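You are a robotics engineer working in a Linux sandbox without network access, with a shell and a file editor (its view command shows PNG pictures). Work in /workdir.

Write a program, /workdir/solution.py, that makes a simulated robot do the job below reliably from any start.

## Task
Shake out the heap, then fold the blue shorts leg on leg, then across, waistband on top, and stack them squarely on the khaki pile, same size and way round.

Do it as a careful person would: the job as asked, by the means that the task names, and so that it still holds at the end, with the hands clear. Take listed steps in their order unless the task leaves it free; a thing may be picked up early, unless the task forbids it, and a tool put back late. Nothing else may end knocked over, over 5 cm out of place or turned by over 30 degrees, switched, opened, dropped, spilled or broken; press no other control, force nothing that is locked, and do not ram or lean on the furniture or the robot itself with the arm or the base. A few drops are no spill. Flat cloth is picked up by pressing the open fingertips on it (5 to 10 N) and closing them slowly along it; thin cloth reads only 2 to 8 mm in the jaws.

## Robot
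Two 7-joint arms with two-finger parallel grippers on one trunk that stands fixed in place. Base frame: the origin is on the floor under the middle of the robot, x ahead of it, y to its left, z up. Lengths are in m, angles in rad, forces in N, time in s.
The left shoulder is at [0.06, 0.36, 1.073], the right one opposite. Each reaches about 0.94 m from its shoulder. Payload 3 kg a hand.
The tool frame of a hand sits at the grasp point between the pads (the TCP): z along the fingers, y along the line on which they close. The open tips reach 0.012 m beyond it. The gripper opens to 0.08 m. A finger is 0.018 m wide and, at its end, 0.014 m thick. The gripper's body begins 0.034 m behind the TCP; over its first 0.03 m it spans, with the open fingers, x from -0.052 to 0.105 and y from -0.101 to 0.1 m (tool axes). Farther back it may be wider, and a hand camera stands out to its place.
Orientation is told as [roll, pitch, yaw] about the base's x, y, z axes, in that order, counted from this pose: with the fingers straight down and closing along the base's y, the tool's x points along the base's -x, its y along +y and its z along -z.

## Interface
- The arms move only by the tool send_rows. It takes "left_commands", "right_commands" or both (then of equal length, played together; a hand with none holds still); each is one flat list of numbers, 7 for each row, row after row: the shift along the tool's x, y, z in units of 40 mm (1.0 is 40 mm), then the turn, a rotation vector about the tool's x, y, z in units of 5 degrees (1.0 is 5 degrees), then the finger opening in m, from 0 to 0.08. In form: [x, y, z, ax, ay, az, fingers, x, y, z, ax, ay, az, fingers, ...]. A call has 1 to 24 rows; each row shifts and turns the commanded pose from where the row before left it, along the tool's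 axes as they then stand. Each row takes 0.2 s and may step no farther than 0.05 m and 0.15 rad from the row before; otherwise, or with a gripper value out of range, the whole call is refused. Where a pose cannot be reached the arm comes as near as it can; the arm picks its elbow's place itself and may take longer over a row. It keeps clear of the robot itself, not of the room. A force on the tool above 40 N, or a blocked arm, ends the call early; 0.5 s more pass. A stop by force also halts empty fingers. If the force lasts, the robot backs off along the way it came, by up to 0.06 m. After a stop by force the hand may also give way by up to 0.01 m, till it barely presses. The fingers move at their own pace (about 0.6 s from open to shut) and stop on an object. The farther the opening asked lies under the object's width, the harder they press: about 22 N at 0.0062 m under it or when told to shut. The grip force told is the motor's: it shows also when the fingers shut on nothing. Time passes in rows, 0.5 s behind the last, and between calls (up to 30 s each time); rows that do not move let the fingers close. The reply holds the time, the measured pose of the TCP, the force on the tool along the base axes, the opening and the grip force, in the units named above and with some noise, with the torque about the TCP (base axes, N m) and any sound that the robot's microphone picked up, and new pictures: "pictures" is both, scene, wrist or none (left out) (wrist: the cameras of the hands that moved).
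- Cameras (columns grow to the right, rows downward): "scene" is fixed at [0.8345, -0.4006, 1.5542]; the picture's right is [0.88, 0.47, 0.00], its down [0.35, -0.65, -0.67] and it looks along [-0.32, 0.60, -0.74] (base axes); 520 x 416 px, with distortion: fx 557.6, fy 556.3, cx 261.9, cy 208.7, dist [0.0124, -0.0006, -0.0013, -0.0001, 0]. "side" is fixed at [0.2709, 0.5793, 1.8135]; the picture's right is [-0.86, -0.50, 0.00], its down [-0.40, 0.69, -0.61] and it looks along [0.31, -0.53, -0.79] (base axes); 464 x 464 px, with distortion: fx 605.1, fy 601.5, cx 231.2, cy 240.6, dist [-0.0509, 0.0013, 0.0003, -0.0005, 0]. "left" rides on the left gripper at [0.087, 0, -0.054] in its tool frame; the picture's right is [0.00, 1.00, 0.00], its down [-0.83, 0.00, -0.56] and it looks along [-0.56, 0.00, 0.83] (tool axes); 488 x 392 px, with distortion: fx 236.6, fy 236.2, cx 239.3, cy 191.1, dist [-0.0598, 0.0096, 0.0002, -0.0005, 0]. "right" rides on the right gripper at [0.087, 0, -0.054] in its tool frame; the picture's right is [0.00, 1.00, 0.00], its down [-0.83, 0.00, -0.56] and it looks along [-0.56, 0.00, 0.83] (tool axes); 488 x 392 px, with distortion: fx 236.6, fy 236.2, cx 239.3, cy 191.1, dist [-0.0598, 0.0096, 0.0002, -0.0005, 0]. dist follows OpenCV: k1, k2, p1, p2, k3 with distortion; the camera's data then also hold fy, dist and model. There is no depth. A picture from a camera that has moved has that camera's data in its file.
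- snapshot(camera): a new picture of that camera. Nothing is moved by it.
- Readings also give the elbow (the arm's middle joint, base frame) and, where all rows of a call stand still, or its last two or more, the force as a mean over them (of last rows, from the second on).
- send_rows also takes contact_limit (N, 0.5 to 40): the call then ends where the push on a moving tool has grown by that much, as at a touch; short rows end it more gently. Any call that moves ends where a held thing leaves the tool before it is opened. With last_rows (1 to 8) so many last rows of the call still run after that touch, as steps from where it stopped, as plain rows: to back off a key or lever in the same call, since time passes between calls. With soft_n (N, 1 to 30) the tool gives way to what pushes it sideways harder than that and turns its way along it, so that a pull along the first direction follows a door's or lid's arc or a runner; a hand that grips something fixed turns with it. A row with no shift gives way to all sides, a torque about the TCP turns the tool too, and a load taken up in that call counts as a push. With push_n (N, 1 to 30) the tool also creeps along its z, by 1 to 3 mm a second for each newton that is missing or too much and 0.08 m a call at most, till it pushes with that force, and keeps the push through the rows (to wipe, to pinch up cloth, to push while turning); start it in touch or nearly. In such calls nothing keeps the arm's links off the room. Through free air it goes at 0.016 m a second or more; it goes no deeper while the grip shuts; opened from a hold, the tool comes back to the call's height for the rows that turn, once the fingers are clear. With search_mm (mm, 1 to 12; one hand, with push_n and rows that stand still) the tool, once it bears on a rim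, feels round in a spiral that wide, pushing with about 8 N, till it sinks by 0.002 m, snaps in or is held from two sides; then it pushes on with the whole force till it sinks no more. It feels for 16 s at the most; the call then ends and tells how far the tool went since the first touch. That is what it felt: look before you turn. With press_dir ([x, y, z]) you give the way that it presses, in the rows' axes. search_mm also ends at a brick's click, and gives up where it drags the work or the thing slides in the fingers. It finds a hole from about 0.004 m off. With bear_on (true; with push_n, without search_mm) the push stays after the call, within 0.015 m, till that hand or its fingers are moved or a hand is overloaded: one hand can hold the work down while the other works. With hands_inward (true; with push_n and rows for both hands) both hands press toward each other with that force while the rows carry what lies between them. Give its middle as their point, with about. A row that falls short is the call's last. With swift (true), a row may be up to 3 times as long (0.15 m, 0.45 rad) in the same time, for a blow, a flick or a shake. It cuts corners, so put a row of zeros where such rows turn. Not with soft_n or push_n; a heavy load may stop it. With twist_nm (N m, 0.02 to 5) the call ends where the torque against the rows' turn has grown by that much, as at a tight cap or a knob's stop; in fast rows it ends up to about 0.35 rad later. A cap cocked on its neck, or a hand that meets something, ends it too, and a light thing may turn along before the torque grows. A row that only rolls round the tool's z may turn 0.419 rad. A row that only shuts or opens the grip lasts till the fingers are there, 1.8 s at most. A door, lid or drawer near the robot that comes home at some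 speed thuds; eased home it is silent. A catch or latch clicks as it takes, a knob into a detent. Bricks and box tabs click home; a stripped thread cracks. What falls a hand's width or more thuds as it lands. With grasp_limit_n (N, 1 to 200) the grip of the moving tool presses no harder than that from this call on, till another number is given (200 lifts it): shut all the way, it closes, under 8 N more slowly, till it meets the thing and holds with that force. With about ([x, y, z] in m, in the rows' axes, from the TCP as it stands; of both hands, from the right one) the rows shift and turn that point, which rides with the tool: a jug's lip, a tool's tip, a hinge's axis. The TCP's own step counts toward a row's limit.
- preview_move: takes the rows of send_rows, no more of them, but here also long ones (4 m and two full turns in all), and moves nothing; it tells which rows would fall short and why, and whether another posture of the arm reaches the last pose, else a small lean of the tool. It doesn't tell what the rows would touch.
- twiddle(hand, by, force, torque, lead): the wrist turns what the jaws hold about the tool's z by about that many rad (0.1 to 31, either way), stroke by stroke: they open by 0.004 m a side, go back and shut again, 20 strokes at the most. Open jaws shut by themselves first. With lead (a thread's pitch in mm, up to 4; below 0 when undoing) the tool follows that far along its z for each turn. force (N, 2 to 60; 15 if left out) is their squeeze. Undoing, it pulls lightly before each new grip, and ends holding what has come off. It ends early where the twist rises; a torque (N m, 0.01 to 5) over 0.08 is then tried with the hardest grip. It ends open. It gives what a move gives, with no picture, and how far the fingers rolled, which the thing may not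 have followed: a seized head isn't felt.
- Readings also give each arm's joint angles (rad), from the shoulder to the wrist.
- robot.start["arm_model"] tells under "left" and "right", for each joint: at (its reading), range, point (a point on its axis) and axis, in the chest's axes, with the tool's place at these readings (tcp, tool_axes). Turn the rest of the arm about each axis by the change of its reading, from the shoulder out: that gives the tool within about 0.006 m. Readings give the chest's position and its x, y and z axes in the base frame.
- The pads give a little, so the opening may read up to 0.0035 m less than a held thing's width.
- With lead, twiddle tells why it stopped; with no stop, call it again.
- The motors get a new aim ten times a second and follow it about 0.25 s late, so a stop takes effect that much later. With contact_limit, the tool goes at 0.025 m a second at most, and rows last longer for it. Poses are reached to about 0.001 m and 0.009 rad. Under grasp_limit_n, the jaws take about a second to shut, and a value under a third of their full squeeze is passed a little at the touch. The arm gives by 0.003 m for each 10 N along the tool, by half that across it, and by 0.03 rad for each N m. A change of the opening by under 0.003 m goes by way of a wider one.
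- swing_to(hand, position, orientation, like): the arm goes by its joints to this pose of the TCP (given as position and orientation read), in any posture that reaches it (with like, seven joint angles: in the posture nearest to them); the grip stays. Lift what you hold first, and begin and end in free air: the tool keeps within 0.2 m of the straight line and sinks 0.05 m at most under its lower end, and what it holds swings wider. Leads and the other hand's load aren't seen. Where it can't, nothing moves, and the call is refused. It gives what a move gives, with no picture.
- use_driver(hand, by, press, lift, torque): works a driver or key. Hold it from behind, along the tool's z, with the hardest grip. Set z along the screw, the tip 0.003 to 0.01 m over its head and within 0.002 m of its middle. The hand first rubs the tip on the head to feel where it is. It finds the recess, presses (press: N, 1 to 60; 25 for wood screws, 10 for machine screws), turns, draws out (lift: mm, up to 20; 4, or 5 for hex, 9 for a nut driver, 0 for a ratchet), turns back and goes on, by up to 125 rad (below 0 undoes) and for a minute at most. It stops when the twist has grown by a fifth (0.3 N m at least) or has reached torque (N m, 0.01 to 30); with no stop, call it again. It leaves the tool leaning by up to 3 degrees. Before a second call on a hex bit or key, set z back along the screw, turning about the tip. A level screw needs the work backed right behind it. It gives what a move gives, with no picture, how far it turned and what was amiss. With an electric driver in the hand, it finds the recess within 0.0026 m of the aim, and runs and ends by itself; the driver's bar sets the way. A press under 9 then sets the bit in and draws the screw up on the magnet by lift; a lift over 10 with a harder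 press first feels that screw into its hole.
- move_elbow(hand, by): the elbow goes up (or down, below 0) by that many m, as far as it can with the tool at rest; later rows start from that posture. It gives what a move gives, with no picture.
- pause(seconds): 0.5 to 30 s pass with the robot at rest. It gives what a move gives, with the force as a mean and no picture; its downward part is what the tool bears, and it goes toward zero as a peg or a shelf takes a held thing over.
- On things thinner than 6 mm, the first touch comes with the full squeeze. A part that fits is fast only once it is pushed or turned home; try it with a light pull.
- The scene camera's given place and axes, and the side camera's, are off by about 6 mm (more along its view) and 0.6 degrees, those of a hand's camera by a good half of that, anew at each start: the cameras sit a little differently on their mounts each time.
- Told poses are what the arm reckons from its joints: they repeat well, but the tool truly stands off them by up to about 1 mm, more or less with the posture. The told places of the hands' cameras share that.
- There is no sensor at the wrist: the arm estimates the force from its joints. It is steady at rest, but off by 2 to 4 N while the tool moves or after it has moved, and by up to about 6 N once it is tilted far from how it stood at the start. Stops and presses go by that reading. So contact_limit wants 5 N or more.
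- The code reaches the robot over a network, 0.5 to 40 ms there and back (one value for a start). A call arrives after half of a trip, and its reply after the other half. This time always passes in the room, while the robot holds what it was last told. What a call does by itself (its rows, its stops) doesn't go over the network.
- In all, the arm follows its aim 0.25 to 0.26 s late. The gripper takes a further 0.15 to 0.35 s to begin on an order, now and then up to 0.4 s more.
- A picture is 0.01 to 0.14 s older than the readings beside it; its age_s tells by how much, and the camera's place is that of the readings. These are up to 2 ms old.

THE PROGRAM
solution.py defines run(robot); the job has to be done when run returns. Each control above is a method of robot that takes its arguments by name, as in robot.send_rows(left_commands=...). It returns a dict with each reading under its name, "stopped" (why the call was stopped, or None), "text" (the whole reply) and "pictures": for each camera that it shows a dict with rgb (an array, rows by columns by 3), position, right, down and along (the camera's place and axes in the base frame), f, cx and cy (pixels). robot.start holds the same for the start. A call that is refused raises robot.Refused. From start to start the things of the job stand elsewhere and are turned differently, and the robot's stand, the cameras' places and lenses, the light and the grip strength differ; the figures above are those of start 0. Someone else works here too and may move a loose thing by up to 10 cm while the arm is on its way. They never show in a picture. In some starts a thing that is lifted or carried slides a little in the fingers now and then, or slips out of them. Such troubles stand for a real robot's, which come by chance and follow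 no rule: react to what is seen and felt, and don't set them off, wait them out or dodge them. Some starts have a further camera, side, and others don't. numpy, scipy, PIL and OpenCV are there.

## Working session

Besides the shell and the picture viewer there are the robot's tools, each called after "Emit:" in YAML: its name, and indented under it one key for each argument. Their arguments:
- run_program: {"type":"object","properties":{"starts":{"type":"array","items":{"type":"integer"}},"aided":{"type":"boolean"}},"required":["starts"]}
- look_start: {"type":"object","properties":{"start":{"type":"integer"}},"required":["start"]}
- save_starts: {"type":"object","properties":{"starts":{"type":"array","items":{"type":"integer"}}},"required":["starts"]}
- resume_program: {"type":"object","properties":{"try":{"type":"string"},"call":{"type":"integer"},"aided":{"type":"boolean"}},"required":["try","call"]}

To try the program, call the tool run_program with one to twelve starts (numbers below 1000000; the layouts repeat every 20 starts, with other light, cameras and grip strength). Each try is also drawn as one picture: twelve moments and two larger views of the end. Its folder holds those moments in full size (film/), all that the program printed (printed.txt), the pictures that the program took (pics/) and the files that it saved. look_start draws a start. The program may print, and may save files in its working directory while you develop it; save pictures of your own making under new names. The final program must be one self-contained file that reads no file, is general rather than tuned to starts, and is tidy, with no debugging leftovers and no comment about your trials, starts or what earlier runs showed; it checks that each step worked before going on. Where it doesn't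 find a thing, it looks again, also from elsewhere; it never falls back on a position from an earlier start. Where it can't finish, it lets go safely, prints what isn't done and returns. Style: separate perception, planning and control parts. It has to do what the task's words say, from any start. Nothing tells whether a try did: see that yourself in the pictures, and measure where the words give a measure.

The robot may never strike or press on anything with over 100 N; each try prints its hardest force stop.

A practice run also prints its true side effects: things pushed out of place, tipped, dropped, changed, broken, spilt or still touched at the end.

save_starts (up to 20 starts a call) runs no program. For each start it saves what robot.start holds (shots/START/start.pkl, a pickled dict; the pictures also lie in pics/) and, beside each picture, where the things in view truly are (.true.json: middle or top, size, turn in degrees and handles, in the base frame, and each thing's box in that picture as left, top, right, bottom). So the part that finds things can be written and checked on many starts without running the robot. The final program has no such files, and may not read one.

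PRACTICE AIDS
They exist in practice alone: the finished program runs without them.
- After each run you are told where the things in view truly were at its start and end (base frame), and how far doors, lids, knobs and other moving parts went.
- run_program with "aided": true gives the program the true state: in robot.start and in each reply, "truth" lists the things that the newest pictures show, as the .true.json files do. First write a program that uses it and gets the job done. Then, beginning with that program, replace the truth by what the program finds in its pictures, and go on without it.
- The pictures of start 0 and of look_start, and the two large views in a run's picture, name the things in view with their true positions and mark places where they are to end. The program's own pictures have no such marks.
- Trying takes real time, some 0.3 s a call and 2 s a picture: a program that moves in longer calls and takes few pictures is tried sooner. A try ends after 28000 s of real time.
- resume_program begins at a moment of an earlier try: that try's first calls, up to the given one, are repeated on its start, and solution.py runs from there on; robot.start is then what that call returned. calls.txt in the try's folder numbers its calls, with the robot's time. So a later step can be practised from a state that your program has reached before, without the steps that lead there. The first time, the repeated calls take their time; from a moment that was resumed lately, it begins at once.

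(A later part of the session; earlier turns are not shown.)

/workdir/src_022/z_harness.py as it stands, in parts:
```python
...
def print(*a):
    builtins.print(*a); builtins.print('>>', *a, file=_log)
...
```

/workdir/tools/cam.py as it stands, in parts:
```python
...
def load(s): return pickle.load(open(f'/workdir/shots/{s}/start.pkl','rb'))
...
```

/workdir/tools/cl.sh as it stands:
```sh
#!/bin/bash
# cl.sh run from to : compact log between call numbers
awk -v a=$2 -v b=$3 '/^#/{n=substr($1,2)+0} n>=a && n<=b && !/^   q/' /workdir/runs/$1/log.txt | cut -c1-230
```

View /workdir/view/b.png

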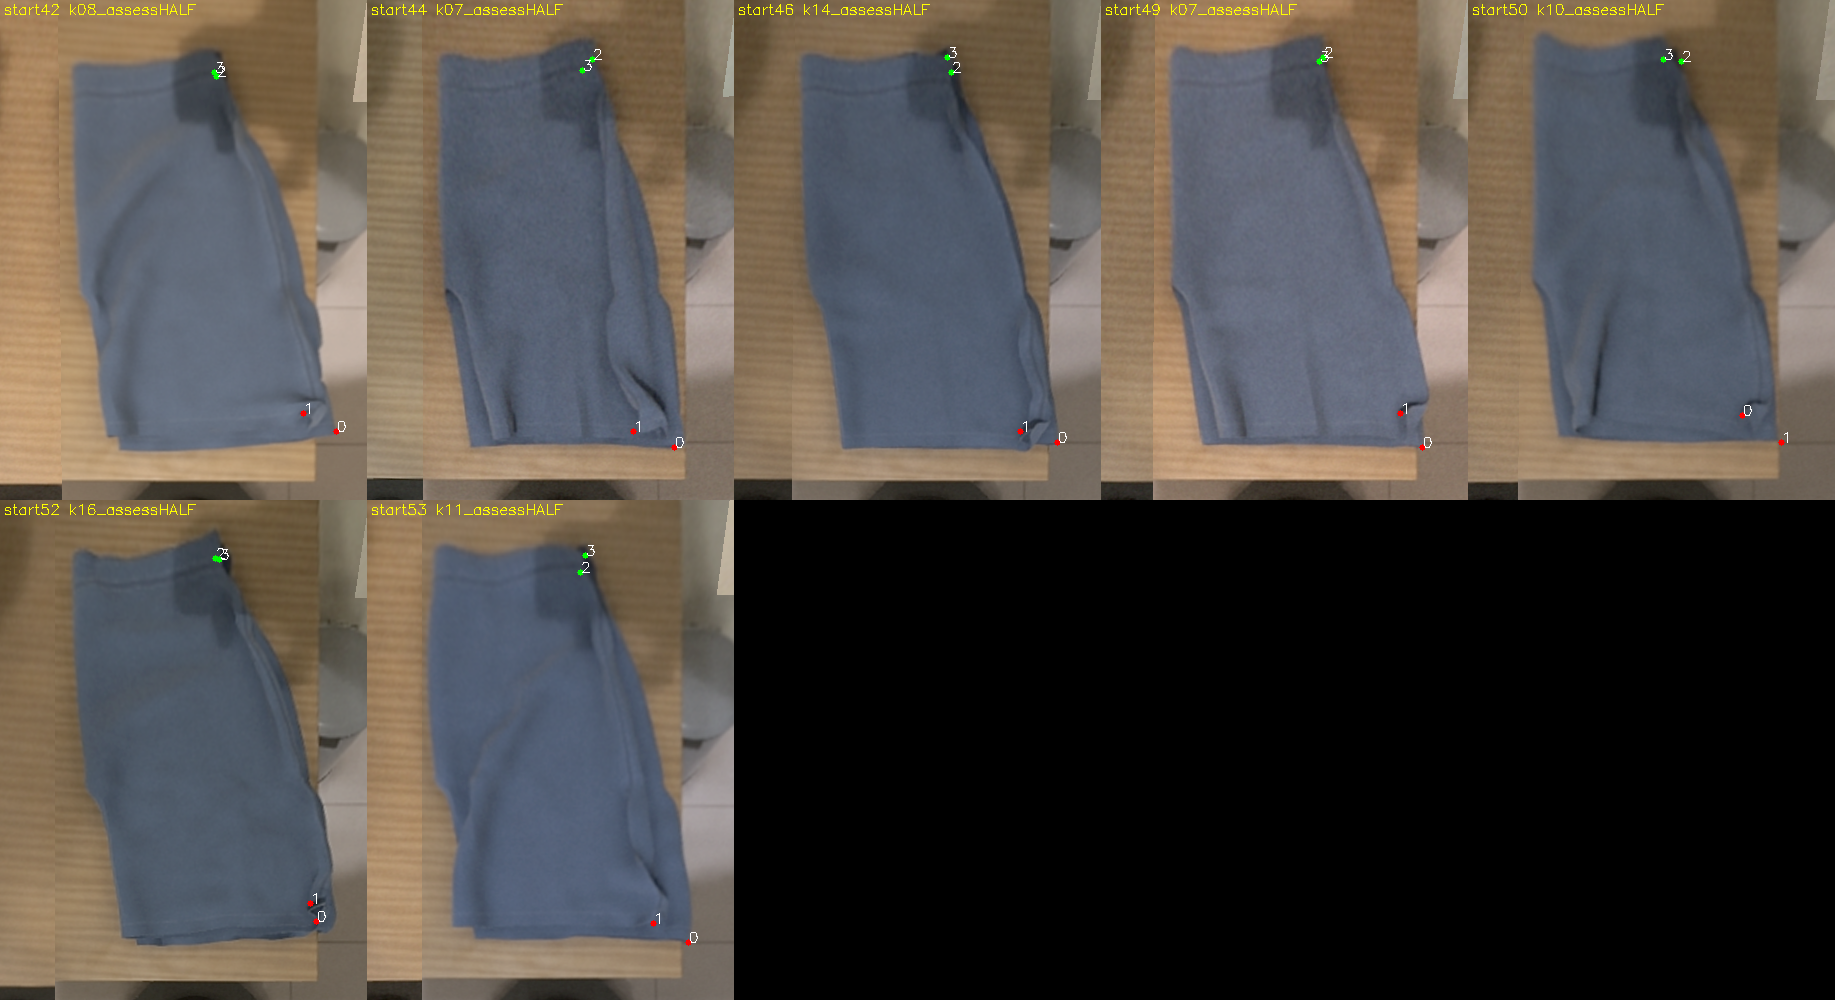

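View /workdir/view/a.png

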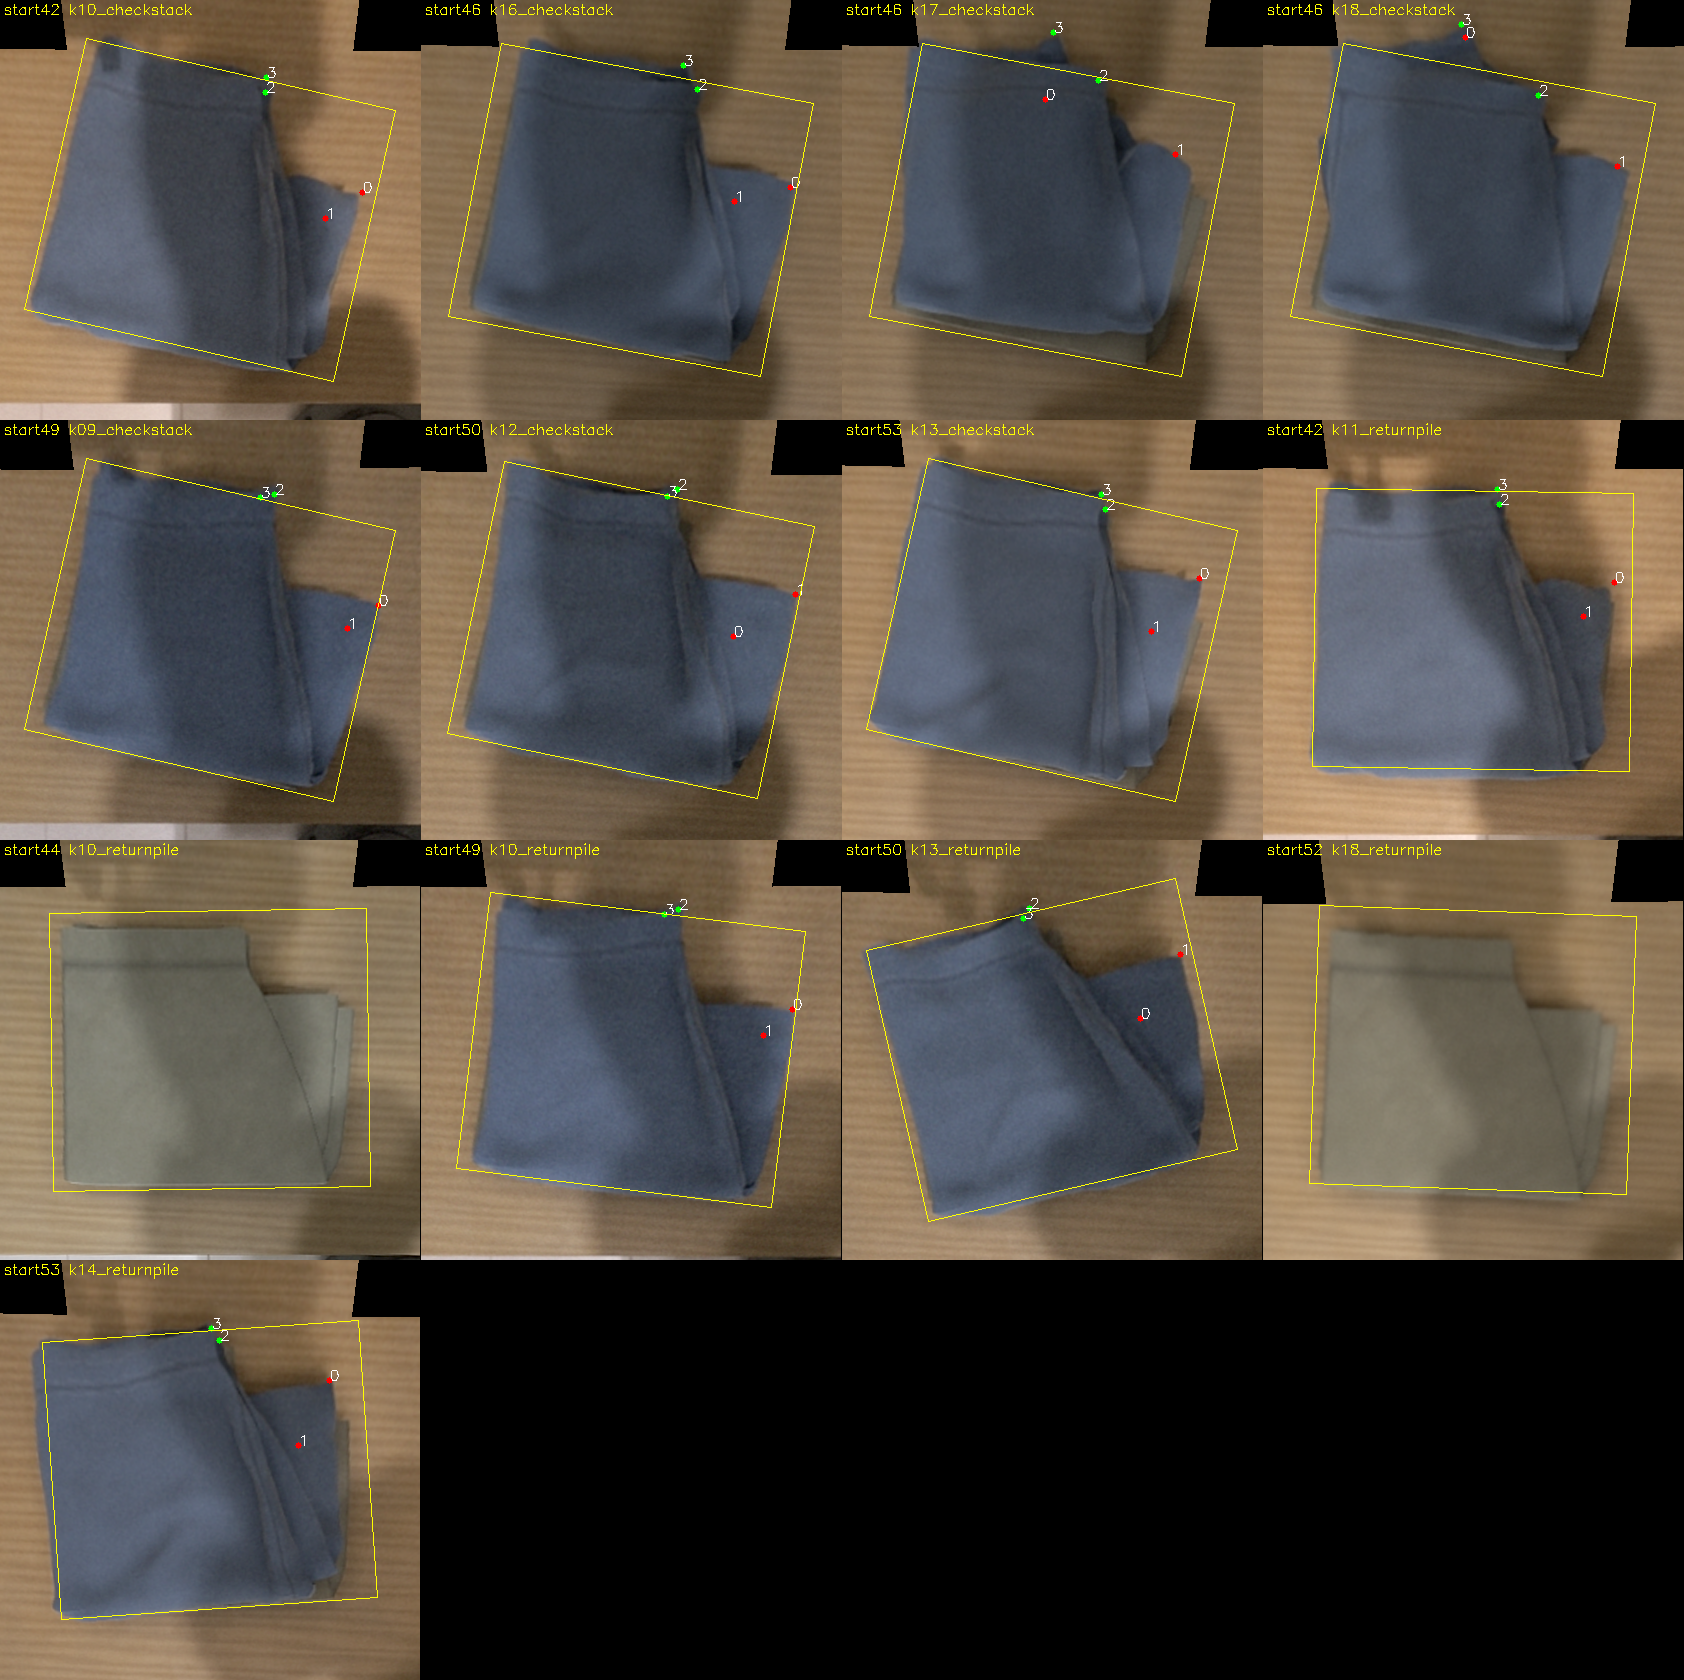

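```bash
cd /workdir; grep -A1 -E "^#(69|7[0-3]) " runs/022_start44/log.txt | cut -c1-200; echo; for s in 42 46 49 50 53; do n=$(grep -m1 "STEP check_stack" runs/022_start$s/log.txt | awk '{print $5}'); grep -A1 -E "^#($((n-2))|$((n-1))) " runs/022_start$s/log.txt | cut -c1-200; done; echo 46; n=$(grep -m1 "STEP spread_by_waistband" runs/022_start46/log.txt | awk '{print $5}'); tools/cl.sh 022_start46 $((n+1)) $((n+9));  echo 51; n=$(grep "STEP spread_by_waistband" runs/022_start51/log.txt | tail -1 | awk '{print $5}'); tools/cl.sh 022_start51 $((n+1)) $((n+7)); python - <<'EOF'
import pickle,glob,numpy as np
for s in (42,49,50,53):
    for f in sorted(glob.glob(f'/workdir/runs/022_start{s}/k*checkstack.pkl')+glob.glob(f'/workdir/runs/022_start{s}/k*returnpile.pkl')):
        d=pickle.load(open(f,'rb')); k=d['khaki']; t=d['truth']; h=np.radians(k['yaw']+90); R=np.array([[np.cos(h),np.sin(h)],[-np.sin(h),np.cos(h)]])
        P=np.array(t['own_corners']+[t['neck'],t['centre']])[:,:2]-k['centre'][:2]
        print(s,f.split('/')[-1][:8],k['centre'],k['yaw'],np.round(P@R.T*1000).astype(int).tolist(),t['top_z'])
EOF
```

```text
#69 send 7r real 3 t 185.0 L[0.5043, 0.1272, 0.9985] g0.08 F[-0.6, -0.6, -0.2] R[0.4996, -0.1355, 0.9994] g0.08 F[-0.2, -1.5, 2.1]
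   q [0.621, -0.063, -0.162, 2.356, 0.119, 0.808, -1.213] [0.271, -0.103, 0.162, 2.412, 0.267, 0.761, -1.304]
#70 send 6r real 8 t 186.7 L[0.5338, 0.0878, 0.7677] g0.076 F[-0.8, -0.2, 3.6] R[0.5303, -0.0956, 0.769] g0.076 F[-0.9, -2.6, 5.9]
   q [0.6, 0.552, -0.061, 2.217, 0.358, 0.346, -1.381] [0.298, 0.541, 0.199, 2.272, 0.264, 0.26, -1.337]
--
#71 send 8r real 71 t 191.6 L[0.5387, 0.0873, 0.7674] g0.0062 F[0.3, -0.6, 9.4] R[0.5289, -0.0943, 0.7698] g0.0087 F[-0.3, 0.5, 8.9]
   q [0.592, 0.56, -0.059, 2.201, 0.353, 0.349, -1.379] [0.302, 0.539, 0.201, 2.279, 0.258, 0.244, -1.333]
--
#72 send 8r real 45 t 193.8 L[0.5578, 0.0877, 1.0883] g0.0062 F[0.3, -1.3, -1.6] R[0.5547, -0.0959, 1.0879] g0.0077 F[0.1, 0.1, 0.1]
   q [0.569, -0.07, -0.091, 2.18, 0.147, 0.792, -1.22] [0.264, -0.089, 0.201, 2.197, 0.175, 0.799, -1.204]
--
#73 send 12r real 73 t 196.7 L[0.6141, 0.5378, 1.0996] g0.0062 F[0.4, -4.2, -0.2] R[0.579, 0.3544, 1.1001] g0.0074 F[3.4, 1.7, 0.5]
   q [0.524, -0.131, -0.885, 2.238, 0.599, 0.632, -2.623] [1.005, 1.141, 0.157, 0.431, -0.827, 1.112, -0.244]

#79 send 12r real 59 t 200.4 L[0.6517, 0.536, 1.0825] g0.0067 F[0.0, 1.6, -3.6] R[0.6102, 0.3473, 1.0793] g0.0067 F[0.2, 0.4, -2.9]
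   q [0.269, 0.028, -0.621, 2.173, 1.084, 0.599, -3.018] [0.995, 1.114, 0.066, 0.576, -0.979, 0.979, -0.115]
--
#80 send 13r real 71 t 204.3 L[0.4071, 0.5912, 0.8197] g0.0067 F[1.6, 0.3, -1.5] R[0.3637, 0.3997, 0.8178] g0.0063 F[0.9, 2.0, -0.2]
   q [0.192, 0.265, -0.742, 2.597, 1.108, 0.51, -3.356] [1.15, 1.1, 0.168, 1.096, -0.902, 0.792, 0.377]
#132 send 11r real 30 t 374.8 L[0.7047, 0.4815, 1.0839] g0.0073 F[-0.2, -2.9, 0.5] R[0.6685, 0.3061, 1.079] g0.0074 F[-2.5, 0.9, -0.6]
   q [0.469, 0.15, -0.71, 2.065, 1.159, 0.55, -2.927] [0.906, 1.042, 0.014, 0.716, -0.941, 0.819, -0.145]
--
#133 send 13r real 35 t 377.9 L[0.4595, 0.5297, 0.8216] g0.0074 F[0.5, -0.9, 0.6] R[0.4227, 0.3518, 0.8171] g0.0072 F[-0.7, -1.0, 0.0]
   q [0.429, 0.304, -0.771, 2.566, 1.227, 0.483, -3.222] [1.075, 0.995, 0.093, 1.292, -0.908, 0.632, 0.349]
#74 send 12r real 66 t 201.4 L[0.6574, 0.5243, 1.0802] g0.0072 F[1.4, 1.6, -1.8] R[0.614, 0.3351, 1.0815] g0.0065 F[-1.1, -0.1, -3.9]
   q [0.494, 0.047, -0.827, 2.168, 1.101, 0.602, -3.007] [0.969, 1.005, 0.07, 0.757, -1.026, 0.927, -0.042]
--
#75 send 13r real 48 t 204.5 L[0.4111, 0.5789, 0.818] g0.0068 F[3.1, -0.7, -0.2] R[0.3682, 0.39, 0.8197] g0.0065 F[0.8, -1.1, -2.7]
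   q [0.38, 0.312, -0.888, 2.601, 1.196, 0.553, -3.388] [1.129, 1.061, 0.173, 1.164, -0.939, 0.766, 0.415]
#99 send 11r real 73 t 271.4 L[0.7045, 0.4874, 1.0802] g0.0072 F[-1.7, 2.0, 2.5] R[0.663, 0.3039, 1.0777] g0.0079 F[0.4, 2.2, -3.9]
   q [0.077, 0.131, -0.314, 2.063, 1.091, 0.532, -2.911] [0.902, 1.009, 0.033, 0.77, -0.969, 0.829, -0.115]
--
#100 send 13r real 53 t 275.2 L[0.4573, 0.5395, 0.8192] g0.0072 F[1.0, 1.1, 3.0] R[0.4173, 0.3516, 0.8167] g0.0077 F[0.7, 2.6, -0.5]
   q [0.045, 0.246, -0.422, 2.571, 1.07, 0.401, -3.159] [1.065, 0.993, 0.119, 1.295, -0.922, 0.654, 0.365]
#112 send 11r real 49 t 301.5 L[0.6977, 0.506, 1.0794] g0.0065 F[-2.3, 1.9, -1.2] R[0.6545, 0.3148, 1.0774] g0.0065 F[0.3, -1.3, -0.3]
   q [0.087, 0.131, -0.368, 2.061, 1.096, 0.576, -2.955] [0.937, 1.077, 0.016, 0.649, -0.934, 0.897, -0.136]
--
#113 send 13r real 42 t 304.7 L[0.4517, 0.5628, 0.8195] g0.0067 F[0.8, 1.0, 2.5] R[0.408, 0.3681, 0.8166] g0.0065 F[1.0, -2.6, 1.3]
   q [0.047, 0.264, -0.489, 2.546, 1.054, 0.447, -3.215] [1.103, 1.037, 0.108, 1.213, -0.881, 0.696, 0.36]
46
#44 send 9r real 20 t 116.6 L[0.3751, 0.3431, 0.7667] g0.05 F[-1.2, -1.2, 1.7] R[0.3593, 0.0163, 0.7669] g0.0497 F[1.7, 1.1, 3.3]
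   T [[0.799, -0.107, 0.765], [0.824, 0.416, 0.755], [0.356, 0.376, 0.758], [0.342, -0.006, 0.762]] neck [0.34, 0.18, 0.752] open 0.75 top 0.785
#45 send 8r real 162 t 122.5 L[0.3752, 0.3428, 0.7653] g0.0039 F[-0.4, -4.4, 8.1] R[0.3599, 0.0171, 0.7649] g0.0043 F[0.8, 2.6, 5.6]
   T [[0.792, -0.112, 0.77], [0.817, 0.423, 0.755], [0.358, 0.36, 0.764], [0.345, 0.007, 0.762]] neck [0.345, 0.175, 0.757] open 0.73 top 0.784
#46 send 2r real 87 t 125.2 L[0.3947, 0.3426, 0.8837] g0.0039 F[-0.8, -1.6, 0.7] R[0.3595, 0.0166, 0.883] g0.0043 F[1.8, 2.3, -0.7]
   T [[0.752, -0.125, 0.764], [0.796, 0.41, 0.757], [0.378, 0.36, 0.882], [0.344, 0.007, 0.88]] neck [0.361, 0.175, 0.881] open 0.67 top 0.897
#47 send 5r real 37 t 126.8 L[0.4221, 0.2906, 1.2698] g0.0039 F[0.8, -1.7, -0.7] R[0.421, -0.0146, 1.2693] g0.0042 F[-1.1, 0.1, -1.3]
   T [[0.437, -0.13, 0.81], [0.438, 0.355, 0.802], [0.405, 0.307, 1.268], [0.407, -0.026, 1.267]] neck [0.384, 0.131, 1.231] open 0.13 top 1.283
#48 send 1r real 13 t 128.2 L[0.4215, 0.303, 1.2704] g0.0039 F[1.1, -2.4, 0.5] R[0.4207, -0.0265, 1.2701] g0.0042 F[1.1, 2.2, -0.1]
    | stopped in row 1 (left hand): the force on the tool changed by as much as was asked; the commanded pose now lies on the row's line, as far along as the tool got
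   T [[0.465, -0.124, 0.809], [0.471, 0.385, 0.807], [0.404, 0.319, 1.269], [0.406, -0.038, 1.267]] neck [0.408, 0.131, 1.265] open 0.11 top 1.284
#49 send 16r real 76 t 133.9 L[0.4207, 0.2999, 1.268] g0.0039 F[-1.3, -1.5, -0.1] R[0.4226, -0.0225, 1.2667] g0.0044 F[0.7, -1.4, 0.4]
   T [[0.25, -0.072, 0.833], [0.302, 0.385, 0.815], [0.403, 0.314, 1.267], [0.408, -0.035, 1.264]] neck [0.4, 0.132, 1.249] open 0.38 top 1.282
#50 send 19r real 81 t 138.3 L[0.7591, 0.3006, 0.7754] g0.0039 F[-0.6, -2.5, 3.9] R[0.7601, -0.0186, 0.7778] g0.0044 F[-1.0, 1.3, -0.6]
   T [[0.344, -0.167, 0.761], [0.334, 0.421, 0.751], [0.743, 0.317, 0.768], [0.748, -0.032, 0.771]] neck [0.764, 0.136, 0.792] open 0.87 top 0.793
#51 send 5r real 44 t 141.5 L[0.7716, 0.3, 0.8822] g0.0798 F[-1.6, -0.6, 0.5] R[0.7727, -0.0195, 0.8836] g0.08 F[-1.7, 1.7, 0.0]
   T [[0.344, -0.167, 0.761], [0.334, 0.421, 0.751], [0.8, 0.316, 0.775], [0.724, -0.031, 0.875]] neck [0.764, 0.135, 0.802] open 0.87 top 0.881
STEP assess after call 51 t 141.5
#52 send 7r real 51 t 144.8 L[0.44, 0.3297, 1.1695] g0.0798 F[0.0, -0.9, 0.3] R[0.4422, -0.0204, 1.1688] g0.0799 F[-0.3, 2.1, -0.4]
   T [[0.343, -0.167, 0.761], [0.391, 0.439, 0.752], [0.699, 0.089, 0.774], [0.53, -0.085, 0.782]] neck [0.587, 0.075, 0.794] open 0.57 top 0.8
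KEEP 7 assessFLAT after call 54
STEP pick_up after call 54 t 144.8
51
#106 send 10r real 6 t 289.8 L[0.7833, 0.2847, 0.7683] g0.0499 F[-2.3, 0.2, 3.4] R[0.7813, -0.0153, 0.7682] g0.0499 F[-0.1, 0.4, 3.1]
   T [[0.763, 0.222, 0.751], [0.275, 0.177, 0.702], [0.468, -0.138, 0.753], [0.781, -0.023, 0.771]] neck [0.655, -0.08, 0.759] open 0.76 top 0.782
#107 send 8r real 54 t 297.5 L[0.7831, 0.284, 0.7673] g0.0058 F[0.2, -1.4, 4.8] R[0.7818, -0.0133, 0.768] g0.007 F[-2.8, 0.9, 7.1]
   T [[0.772, 0.221, 0.751], [0.276, 0.179, 0.703], [0.486, -0.142, 0.753], [0.786, -0.015, 0.784]] neck [0.672, -0.079, 0.758] open 0.76 top 0.784
#108 send 2r real 9 t 298.6 L[0.7828, 0.2843, 0.8837] g0.005 F[-2.4, 0.8, -1.1] R[0.7808, -0.0135, 0.8816] g0.0062 F[-3.0, 0.5, -0.8]
   T [[0.792, 0.227, 0.833], [0.27, 0.203, 0.726], [0.536, -0.146, 0.753], [0.785, -0.015, 0.898]] neck [0.716, -0.078, 0.776] open 0.73 top 0.898
#109 send 7r real 21 t 301.5 L[0.4204, 0.2822, 1.269] g0.005 F[-1.1, -0.3, -0.1] R[0.4182, -0.014, 1.2661] g0.0061 F[-2.9, 0.5, -1.8]
   T [[0.431, 0.222, 1.22], [0.272, 0.188, 0.742], [0.436, -0.143, 0.95], [0.423, -0.01, 1.282]] neck [0.43, -0.082, 1.137] open 0.16 top 1.282
#110 send 1r real 11 t 303.1 L[0.4199, 0.3025, 1.2681] g0.0045 F[-3.1, -1.1, -2.4] R[0.4177, -0.0348, 1.2664] g0.0 F[-1.6, 1.4, -0.4]
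    | stopped in row 1 (right hand): the held thing left the tool; the commanded pose is now the measured one
   T [[0.43, 0.25, 1.212], [0.274, 0.385, 0.701], [0.445, 0.274, 0.756], [0.407, 0.189, 0.96]] neck [0.344, 0.291, 0.866] open 0.15 top 1.282
>> Setback: the right hand holds no cloth.
#111 send 5r real 11 t 305.4 L[0.4201, 0.3024, 1.2682] g0.0045 F[-2.3, 0.1, -1.8] R[0.4181, -0.0356, 1.3739] g0.0798 F[-1.2, -0.2, -2.5]
   T [[0.429, 0.252, 1.21], [0.266, 0.374, 0.699], [0.47, 0.249, 0.759], [0.332, 0.184, 0.974]] neck [0.343, 0.295, 0.863] open 0.14 top 1.282
STEP shake_out after call 111 t 305.4
>> Giving up: dev stop.
#112 send 7r real 10 t 307.3 L[0.4199, 0.3025, 1.2682] g0.0045 F[-4.1, 1.7, -1.9] R[0.4205, -0.2495, 1.1002] g0.0798 F[0.2, 0.3, 1.2]
   T [[0.429, 0.252, 1.21], [0.266, 0.374, 0.699], [0.47, 0.249, 0.759], [0.401, 0.163, 0.971]] neck [0.349, 0.262, 0.863] open 0.14 top 1.282
42 k10_chec [0.493, 0.461, 0.774] -103.0 [[52, -144], [18, -114], [127, -27], [142, -25], [150, 146], [-11, 21]] 0.824
42 k11_retu [0.505, 0.596, 0.774] -91.0 [[50, -140], [16, -110], [126, -24], [141, -22], [150, 150], [-11, 26]] 0.824
49 k09_chec [0.496, 0.454, 0.774] -103.0 [[62, -158], [33, -133], [147, -32], [141, -19], [137, 149], [-10, 11]] 0.82
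49 k10_retu [0.508, 0.545, 0.774] -97.0 [[60, -155], [31, -129], [146, -29], [139, -16], [138, 151], [-11, 15]] 0.82
50 k12_chec [0.544, 0.41, 0.774] -102.0 [[15, -101], [69, -153], [147, -16], [139, -7], [137, 157], [-13, 17]] 0.83
50 k13_retu [0.544, 0.582, 0.774] -77.0 [[11, -93], [65, -146], [144, -10], [135, -1], [137, 162], [-16, 25]] 0.83
53 k13_chec [0.534, 0.426, 0.774] -103.0 [[84, -132], [21, -97], [130, -24], [144, -17], [139, 151], [-9, 26]] 0.822
53 k14_retu [0.55, 0.594, 0.774] -86.0 [[81, -125], [19, -90], [129, -18], [142, -11], [137, 158], [-11, 33]] 0.822
```

```bash
cd /workdir; cat tools/kin.py | head -60; cat tools/cls.py; sed -n 1,200p tools/mock.py
```

```text
import numpy as np,pickle,sys
sys.path.insert(0,'/workdir/dev')
from base import rpy,frame
from scipy.spatial.transform import Rotation as Rot
from scipy.optimize import least_squares
S=pickle.load(open('/workdir/shots/0/start.pkl','rb')); M=S['arm_model']; C=np.array(S['chest position'])
def rod(a,t):
    K=np.array([[0,-a[2],a[1]],[a[2],0,-a[0]],[-a[1],a[0],0]]); return np.eye(3)+np.sin(t)*K+(1-np.cos(t))*K@K
def fk(h,q,pts=False):
    m=M[h];R=np.eye(3);t=np.zeros(3);P=[];A=[]
    for i in range(7):
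        a=np.array(m['axis'][i]);a/=np.linalg.norm(a);p=np.array(m['point'][i]);P.append(R@p+t+C);A.append(R@a)
        r=rod(a,q[i]-m['at'][i]);t=R@(p-r@p)+t;R=R@r
    p=R@np.array(m['tcp'])+t+C;T=R@np.array(m['tool_axes']).T
    return (p,T,np.array(P),np.array(A)) if pts else (p,T)
def ik(h,p,R,q0=None):
    m=M[h];lo,hi=np.array(m['range']).T;q0=np.array(m['at'] if q0 is None else q0)
    def f(q):
        a,T=fk(h,q);return np.r_[a-p,0.3*Rot.from_matrix(T@R.T).as_rotvec(),0.002*(q-q0)]
    s=least_squares(f,np.clip(q0,lo+.031,hi-.031),bounds=(lo+.03,hi-.03),max_nfev=60)
    return s.x,np.linalg.norm(s.fun[:3]),np.linalg.norm(s.fun[3:6])/0.3
import sys,glob,pickle,numpy as np
sys.path.insert(0,'/workdir')
import types; s=types.ModuleType('sol'); sys.modules['sol']=s
exec(''.join(open(f'/workdir/src/{n}.py').read() for n in('a_head','b_see','c_plan','d_ctl','e_job')),s.__dict__)
if __name__=='__main__':
  for f in [f for a in sys.argv[1:] for f in sorted(glob.glob('/workdir/runs/'+a))]:
    d=pickle.load(open(f,'rb')); sh=s.View(list(d['pics'].values())).shorts
    if not sh.area: continue
    T=np.array(d['truth']['own_corners'])[:,:2] if d['truth'] else None
    def who(ps):
        if ps is None: return None
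        return [f"{np.linalg.norm(T-p,axis=1).argmin()}:{np.linalg.norm(T-p,axis=1).min()*100:.0f}" if T is not None else p.round(2).tolist() for p in ps]
    fl=sh.fit_whole(s.FLAT_SHAPE,[0.0]) if sh.area>0.16 else None; hf=sh.fit_whole(s.HALF_SHAPE,[0.0]) if 0.085<sh.area<0.135 else None
    print(f[14:-4],f'A{sh.area:.3f}','far',who(s.find_waistband(sh,0)),'near',who(s.find_waistband(sh,np.pi)),'diag',who(s.find_diagonal(sh)),'tip',who([sh.tip(-s.X_AXIS)]),
      *(f'{n} {x.typical*1000:.1f}/{x.worst*1000:.0f} {x.frame.origin.round(3)} {np.degrees(x.frame.heading):.0f}' for n,x in (('flat',fl),('half',hf)) if x and x.typical<0.02))
import sys,os,pickle,glob
os.chdir('/tmp'); sys.path[:0]=['/workdir/dev','/workdir/tools']
import kin, numpy as np
from scipy.spatial.transform import Rotation as Rot
src=''.join(open(f'/workdir/src/{n}.py').read() for n in('a_head','b_see','c_plan','d_ctl','e_job'))
G={'__name__':'sol'}; import types; mod=types.ModuleType('sol'); sys.modules['sol']=mod; exec(compile(src,'sol','exec'),mod.__dict__)
P=lambda f: pickle.load(open(f'/workdir/runs/{f}.pkl','rb'))['pics']
def both(f): return [(f,'left'),(f,'right')]
seq=both('017_start28/k01_shakeout')+[('017_start28/k02_shakeout','left'),('017_start28/k03_shakeout','right')]+both('017_start21/k04_turnover')+[('017_start28/k08_shakeout','right')]+both('017_start28/k04_turnover')+both('005_start0/k05_laid')+both('017_start29/k04_turnover')+both('017_start20/k19_foldlegs')+both('017_start27/k08_foldlegs')+[('016_start10/k01_pack','left'),('012_start10/k01_end','left'),('012_start10/k01_end','left')]
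class Refused(Exception): pass
class Mock:
    Refused=Refused
    def __init__(s):
        s.start=pickle.load(open('/workdir/shots/0/start.pkl','rb')); s.p={h:np.array(s.start[h+'_position']) for h in mod.HANDS}; s.R={h:mod.upright() for h in mod.HANDS}; s.g={h:0.08 for h in mod.HANDS}; s.q={h:None for h in mod.HANDS}; s.n=0
    def rep(s):
        o={'stopped':None,'clock':0}
        for h in mod.HANDS: o[h+'_position']=list(s.p[h]); o[h+'_orientation']=list(Rot.from_matrix(s.R[h]@mod.FINGERS_DOWN).as_euler('xyz')); o[h+'_joint angles']=list(s.q[h]) if s.q[h] is not None else [0]*7; o[h+'_finger_gap']=max(s.g[h],0.005)
        return o
    def send_rows(s,swift=False,**kw):
        s.n+=1; msg=''
        for h in mod.HANDS:
            rows=np.reshape(kw.get(h+'_commands',[]),(-1,7)); assert len(rows)<=24; worst=0
            for r in rows:
                assert np.linalg.norm(r[:3])*0.04<=(0.15 if swift else 0.05) and np.radians(np.linalg.norm(r[3:6])*5)<=(0.45 if swift else 0.15) and 0<=r[6]<=0.08,r
                s.p[h]=s.p[h]+s.R[h]@r[:3]*0.04; s.R[h]=s.R[h]@Rot.from_rotvec(np.radians(r[3:6]*5)).as_matrix(); s.g[h]=r[6]
                s.q[h],e1,e2=kin.ik(h,s.p[h],s.R[h],s.q[h]); worst=max(worst,e1,e2*0.1)
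            if len(rows): msg+=f' {h[0]}{len(rows)} {s.p[h].round(3)} g{s.g[h]:.3f}'+(f' !!{worst:.3f} {s.q[h].round(2)}' if worst>0.003 else '')
        print(s.n,msg,[k for k in kw if 'commands' not in k]); return s.rep()
    def swing_to(s,hand,position,orientation,like):
        s.p[hand]=np.array(position); s.R[hand]=Rot.from_euler('xyz',orientation).as_matrix()@mod.FINGERS_DOWN; s.q[hand]=kin.ik(hand,s.p[hand],s.R[hand],like)[0]; print('swing',hand,s.q[hand].round(2)); return s.rep()
    def snapshot(s,camera):
        f,c=seq.pop(0); print('   snap',camera,f,c); return {'pictures':{camera:P(f)[c]}}
mod.run(Mock())
```

```bash
cd /workdir; wc -l src/*.py; cat src/a_head.py; cat tools/mk.sh; cat tools/ed.py; ls dev tools runs
```

```text
  123 src/a_head.py
  231 src/b_see.py
  300 src/c_plan.py
  199 src/d_ctl.py
  335 src/e_job.py
   56 src/z_harness.py
 1244 total
"""Shake out the blue shorts, fold them leg on leg and across, and stack them on the khaki pile.

The heap is passed from hand to hand by its lowest tip until it hangs by the two outer hem
corners. Laid down like that it shows its waistband, by which it is shaken and laid flat. The left
leg is turned onto the right one. Both hands then pinch the line of the cross fold, lift it and lay
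the pack on the pile. The right arm cannot reach over the pile where it stands, so the left hand
slides it nearer for this and back to its place afterwards.
The hand cameras check every step; a step that went wrong is done again.
"""
import re
from contextlib import suppress
from dataclasses import dataclass
from enum import IntEnum
from typing import NamedTuple, Optional

import cv2
import numpy as np
from scipy.ndimage import map_coordinates
from scipy.optimize import least_squares
from scipy.spatial.transform import Rotation

HANDS = ("left", "right")
SIDE = {"left": 1.0, "right": -1.0}
OTHER = {"left": "right", "right": "left"}
SHOULDER = {"left": np.array([0.06, 0.36]), "right": np.array([0.06, -0.36])}
X_AXIS, Y_AXIS = np.eye(2)
FINGERS_DOWN = np.diag([-1.0, 1.0, -1.0])
FINGERTIP = 0.012
FINGER_HALF_WIDTH = 0.009
OPEN = 0.08

TABLE_Z = 0.75
TABLE_NEAR = 0.285
TABLE_RIGHT = -0.15
PILE_TOP = TABLE_Z + 0.032
PILE_HALF_SIZE = np.array([0.139, 0.158])
LAYER = 0.001

# Outlines run counter-clockwise in the garment's own frame: x toward the waistband, y to the left.
# The flat and the halved shorts have their origin in the middle of the waistband.
SIDE_SEAM = [(0.0, 0.19), (-0.04, 0.193), (-0.10, 0.222), (-0.15, 0.245), (-0.20, 0.258),
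             (-0.28, 0.275), (-0.35, 0.287), (-0.46, 0.30)]
INSEAM = [(-0.46, 0.045), (-0.29, 0.015)]
RIGHT_HALF = [(x, -y) for x, y in (SIDE_SEAM + INSEAM)[::-1]]
FLAT_SHAPE = SIDE_SEAM + INSEAM + RIGHT_HALF
HALF_SHAPE = [(0.0, 0.0), (-0.27, 0.0)] + RIGHT_HALF
FOLDED_SHAPE = [(0.128, 0.151), (-0.137, 0.152), (-0.142, -0.122), (0.041, -0.149),
                (0.050, -0.073), (0.124, -0.035)]


class Setback(Exception):
    """A step did not work out; the job can go on from a new look."""


# ======================================================================================
# Geometry
# ======================================================================================

def unit(vector):
    vector = np.asarray(vector, float)
    return vector / max(np.linalg.norm(vector), 1e-9)


def direction(angle):
    return np.array([np.cos(angle), np.sin(angle)])


def angle_of(vector):
    return np.arctan2(vector[1], vector[0])


def wrap(angle, around=0.0, period=2 * np.pi):
    return (angle - around + period / 2) % period - period / 2 + around


def at(xy, z):
    return np.array([xy[0], xy[1], z])


def upright(yaw=0.0):
    """The tool's rotation with the fingers straight down."""
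    return Rotation.from_euler("z", yaw).as_matrix() @ FINGERS_DOWN


def leaning(rotation, toward, degrees):
    """The rotation tipped so that the fingers point that far toward a level direction."""
    x, y = unit(toward)
    return Rotation.from_rotvec(np.array([y, -x, 0.0]) * np.radians(degrees)).as_matrix() @ rotation


def blend(first, second, share):
    turn = Rotation.from_matrix(first.T @ second).as_rotvec()
    return first @ Rotation.from_rotvec(turn * share).as_matrix()


@dataclass
class Frame:
    """A place and a heading on the table."""
    origin: np.ndarray
    heading: float

    @property
    def ahead(self):
        return direction(self.heading)

    @property
    def left(self):
        return direction(self.heading + np.pi / 2)

    def to_base(self, points):
        return self.origin + np.asarray(points, float) @ np.array([self.ahead, self.left])

    def to_own(self, points):
        return (np.asarray(points, float) - self.origin) @ np.array([self.ahead, self.left]).T


def along_outline(corners, spacing=0.008):
    corners = np.array(corners + corners[:1], float)
    run = np.r_[0, np.cumsum(np.linalg.norm(np.diff(corners, axis=0), axis=1))]
    marks = np.arange(0, run[-1], spacing)
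    return np.c_[np.interp(marks, run, corners[:, 0]), np.interp(marks, run, corners[:, 1])]


#!/bin/bash
# mk.sh [pure | python lines appended after the harness]
cd /workdir/src; cat a_head.py b_see.py c_plan.py d_ctl.py e_job.py > ../solution.py
if [ "$1" != pure ]; then cat z_harness.py >> ../solution.py; for l in "$@"; do echo "$l" >> ../solution.py; done; fi
python -m py_compile ../solution.py && wc -l ../solution.py
def sub(path, old, new, count=1):
    t=open(path).read(); assert old in t, (path, old[:60]); open(path,'w').write(t.replace(old,new,count))
def between(path, a, b, new):
    t=open(path).read(); i=t.index(a); j=t.index(b,i) if b else len(t); open(path,'w').write(t[:i]+new+t[j:])
A,B,C,D,E=[f'/workdir/src/{n}.py' for n in('a_head','b_see','c_plan','d_ctl','e_job')]
dev:
__pycache__
b2.py
base.py
exp1.py
half.py
push1.py
stop1.py

runs:
002_start6
003_start0
004_start1
004_start16
004_start2
004_start4
005_start0
005_start1
005_start10
005_start11
005_start13
005_start15
005_start2
005_start3
005_start6
005_start8
006_start10
007_start10
008_start10
009_start10
010_start10
011_start10
012_start10
013_start10
014_start10
015_start10
016_start10
017_start20
017_start21
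017_start22
017_start23
017_start24
017_start25
017_start26
017_start27
017_start28
017_start29
018_start30
018_start31
018_start32
018_start33
018_start34
018_start35
018_start36
018_start37
018_start38
018_start39
018_start40
018_start41
019_start33
020_start33
021_start0
021_start1
021_start2
021_start3
021_start4
021_start5
021_start6
021_start7
022_start42
022_start43
022_start44
022_start45
022_start46
022_start47
022_start48
022_start49
022_start50
022_start51
022_start52
022_start53

tools:
__pycache__
cam.py
cl.sh
cls.py
ed.py
hv.py
kin.py
kv.py
lg.sh
m.py
mk.sh
mock.py
mock2.py
mont.py
piles.py
pp.py
pv.py
sv.py
```

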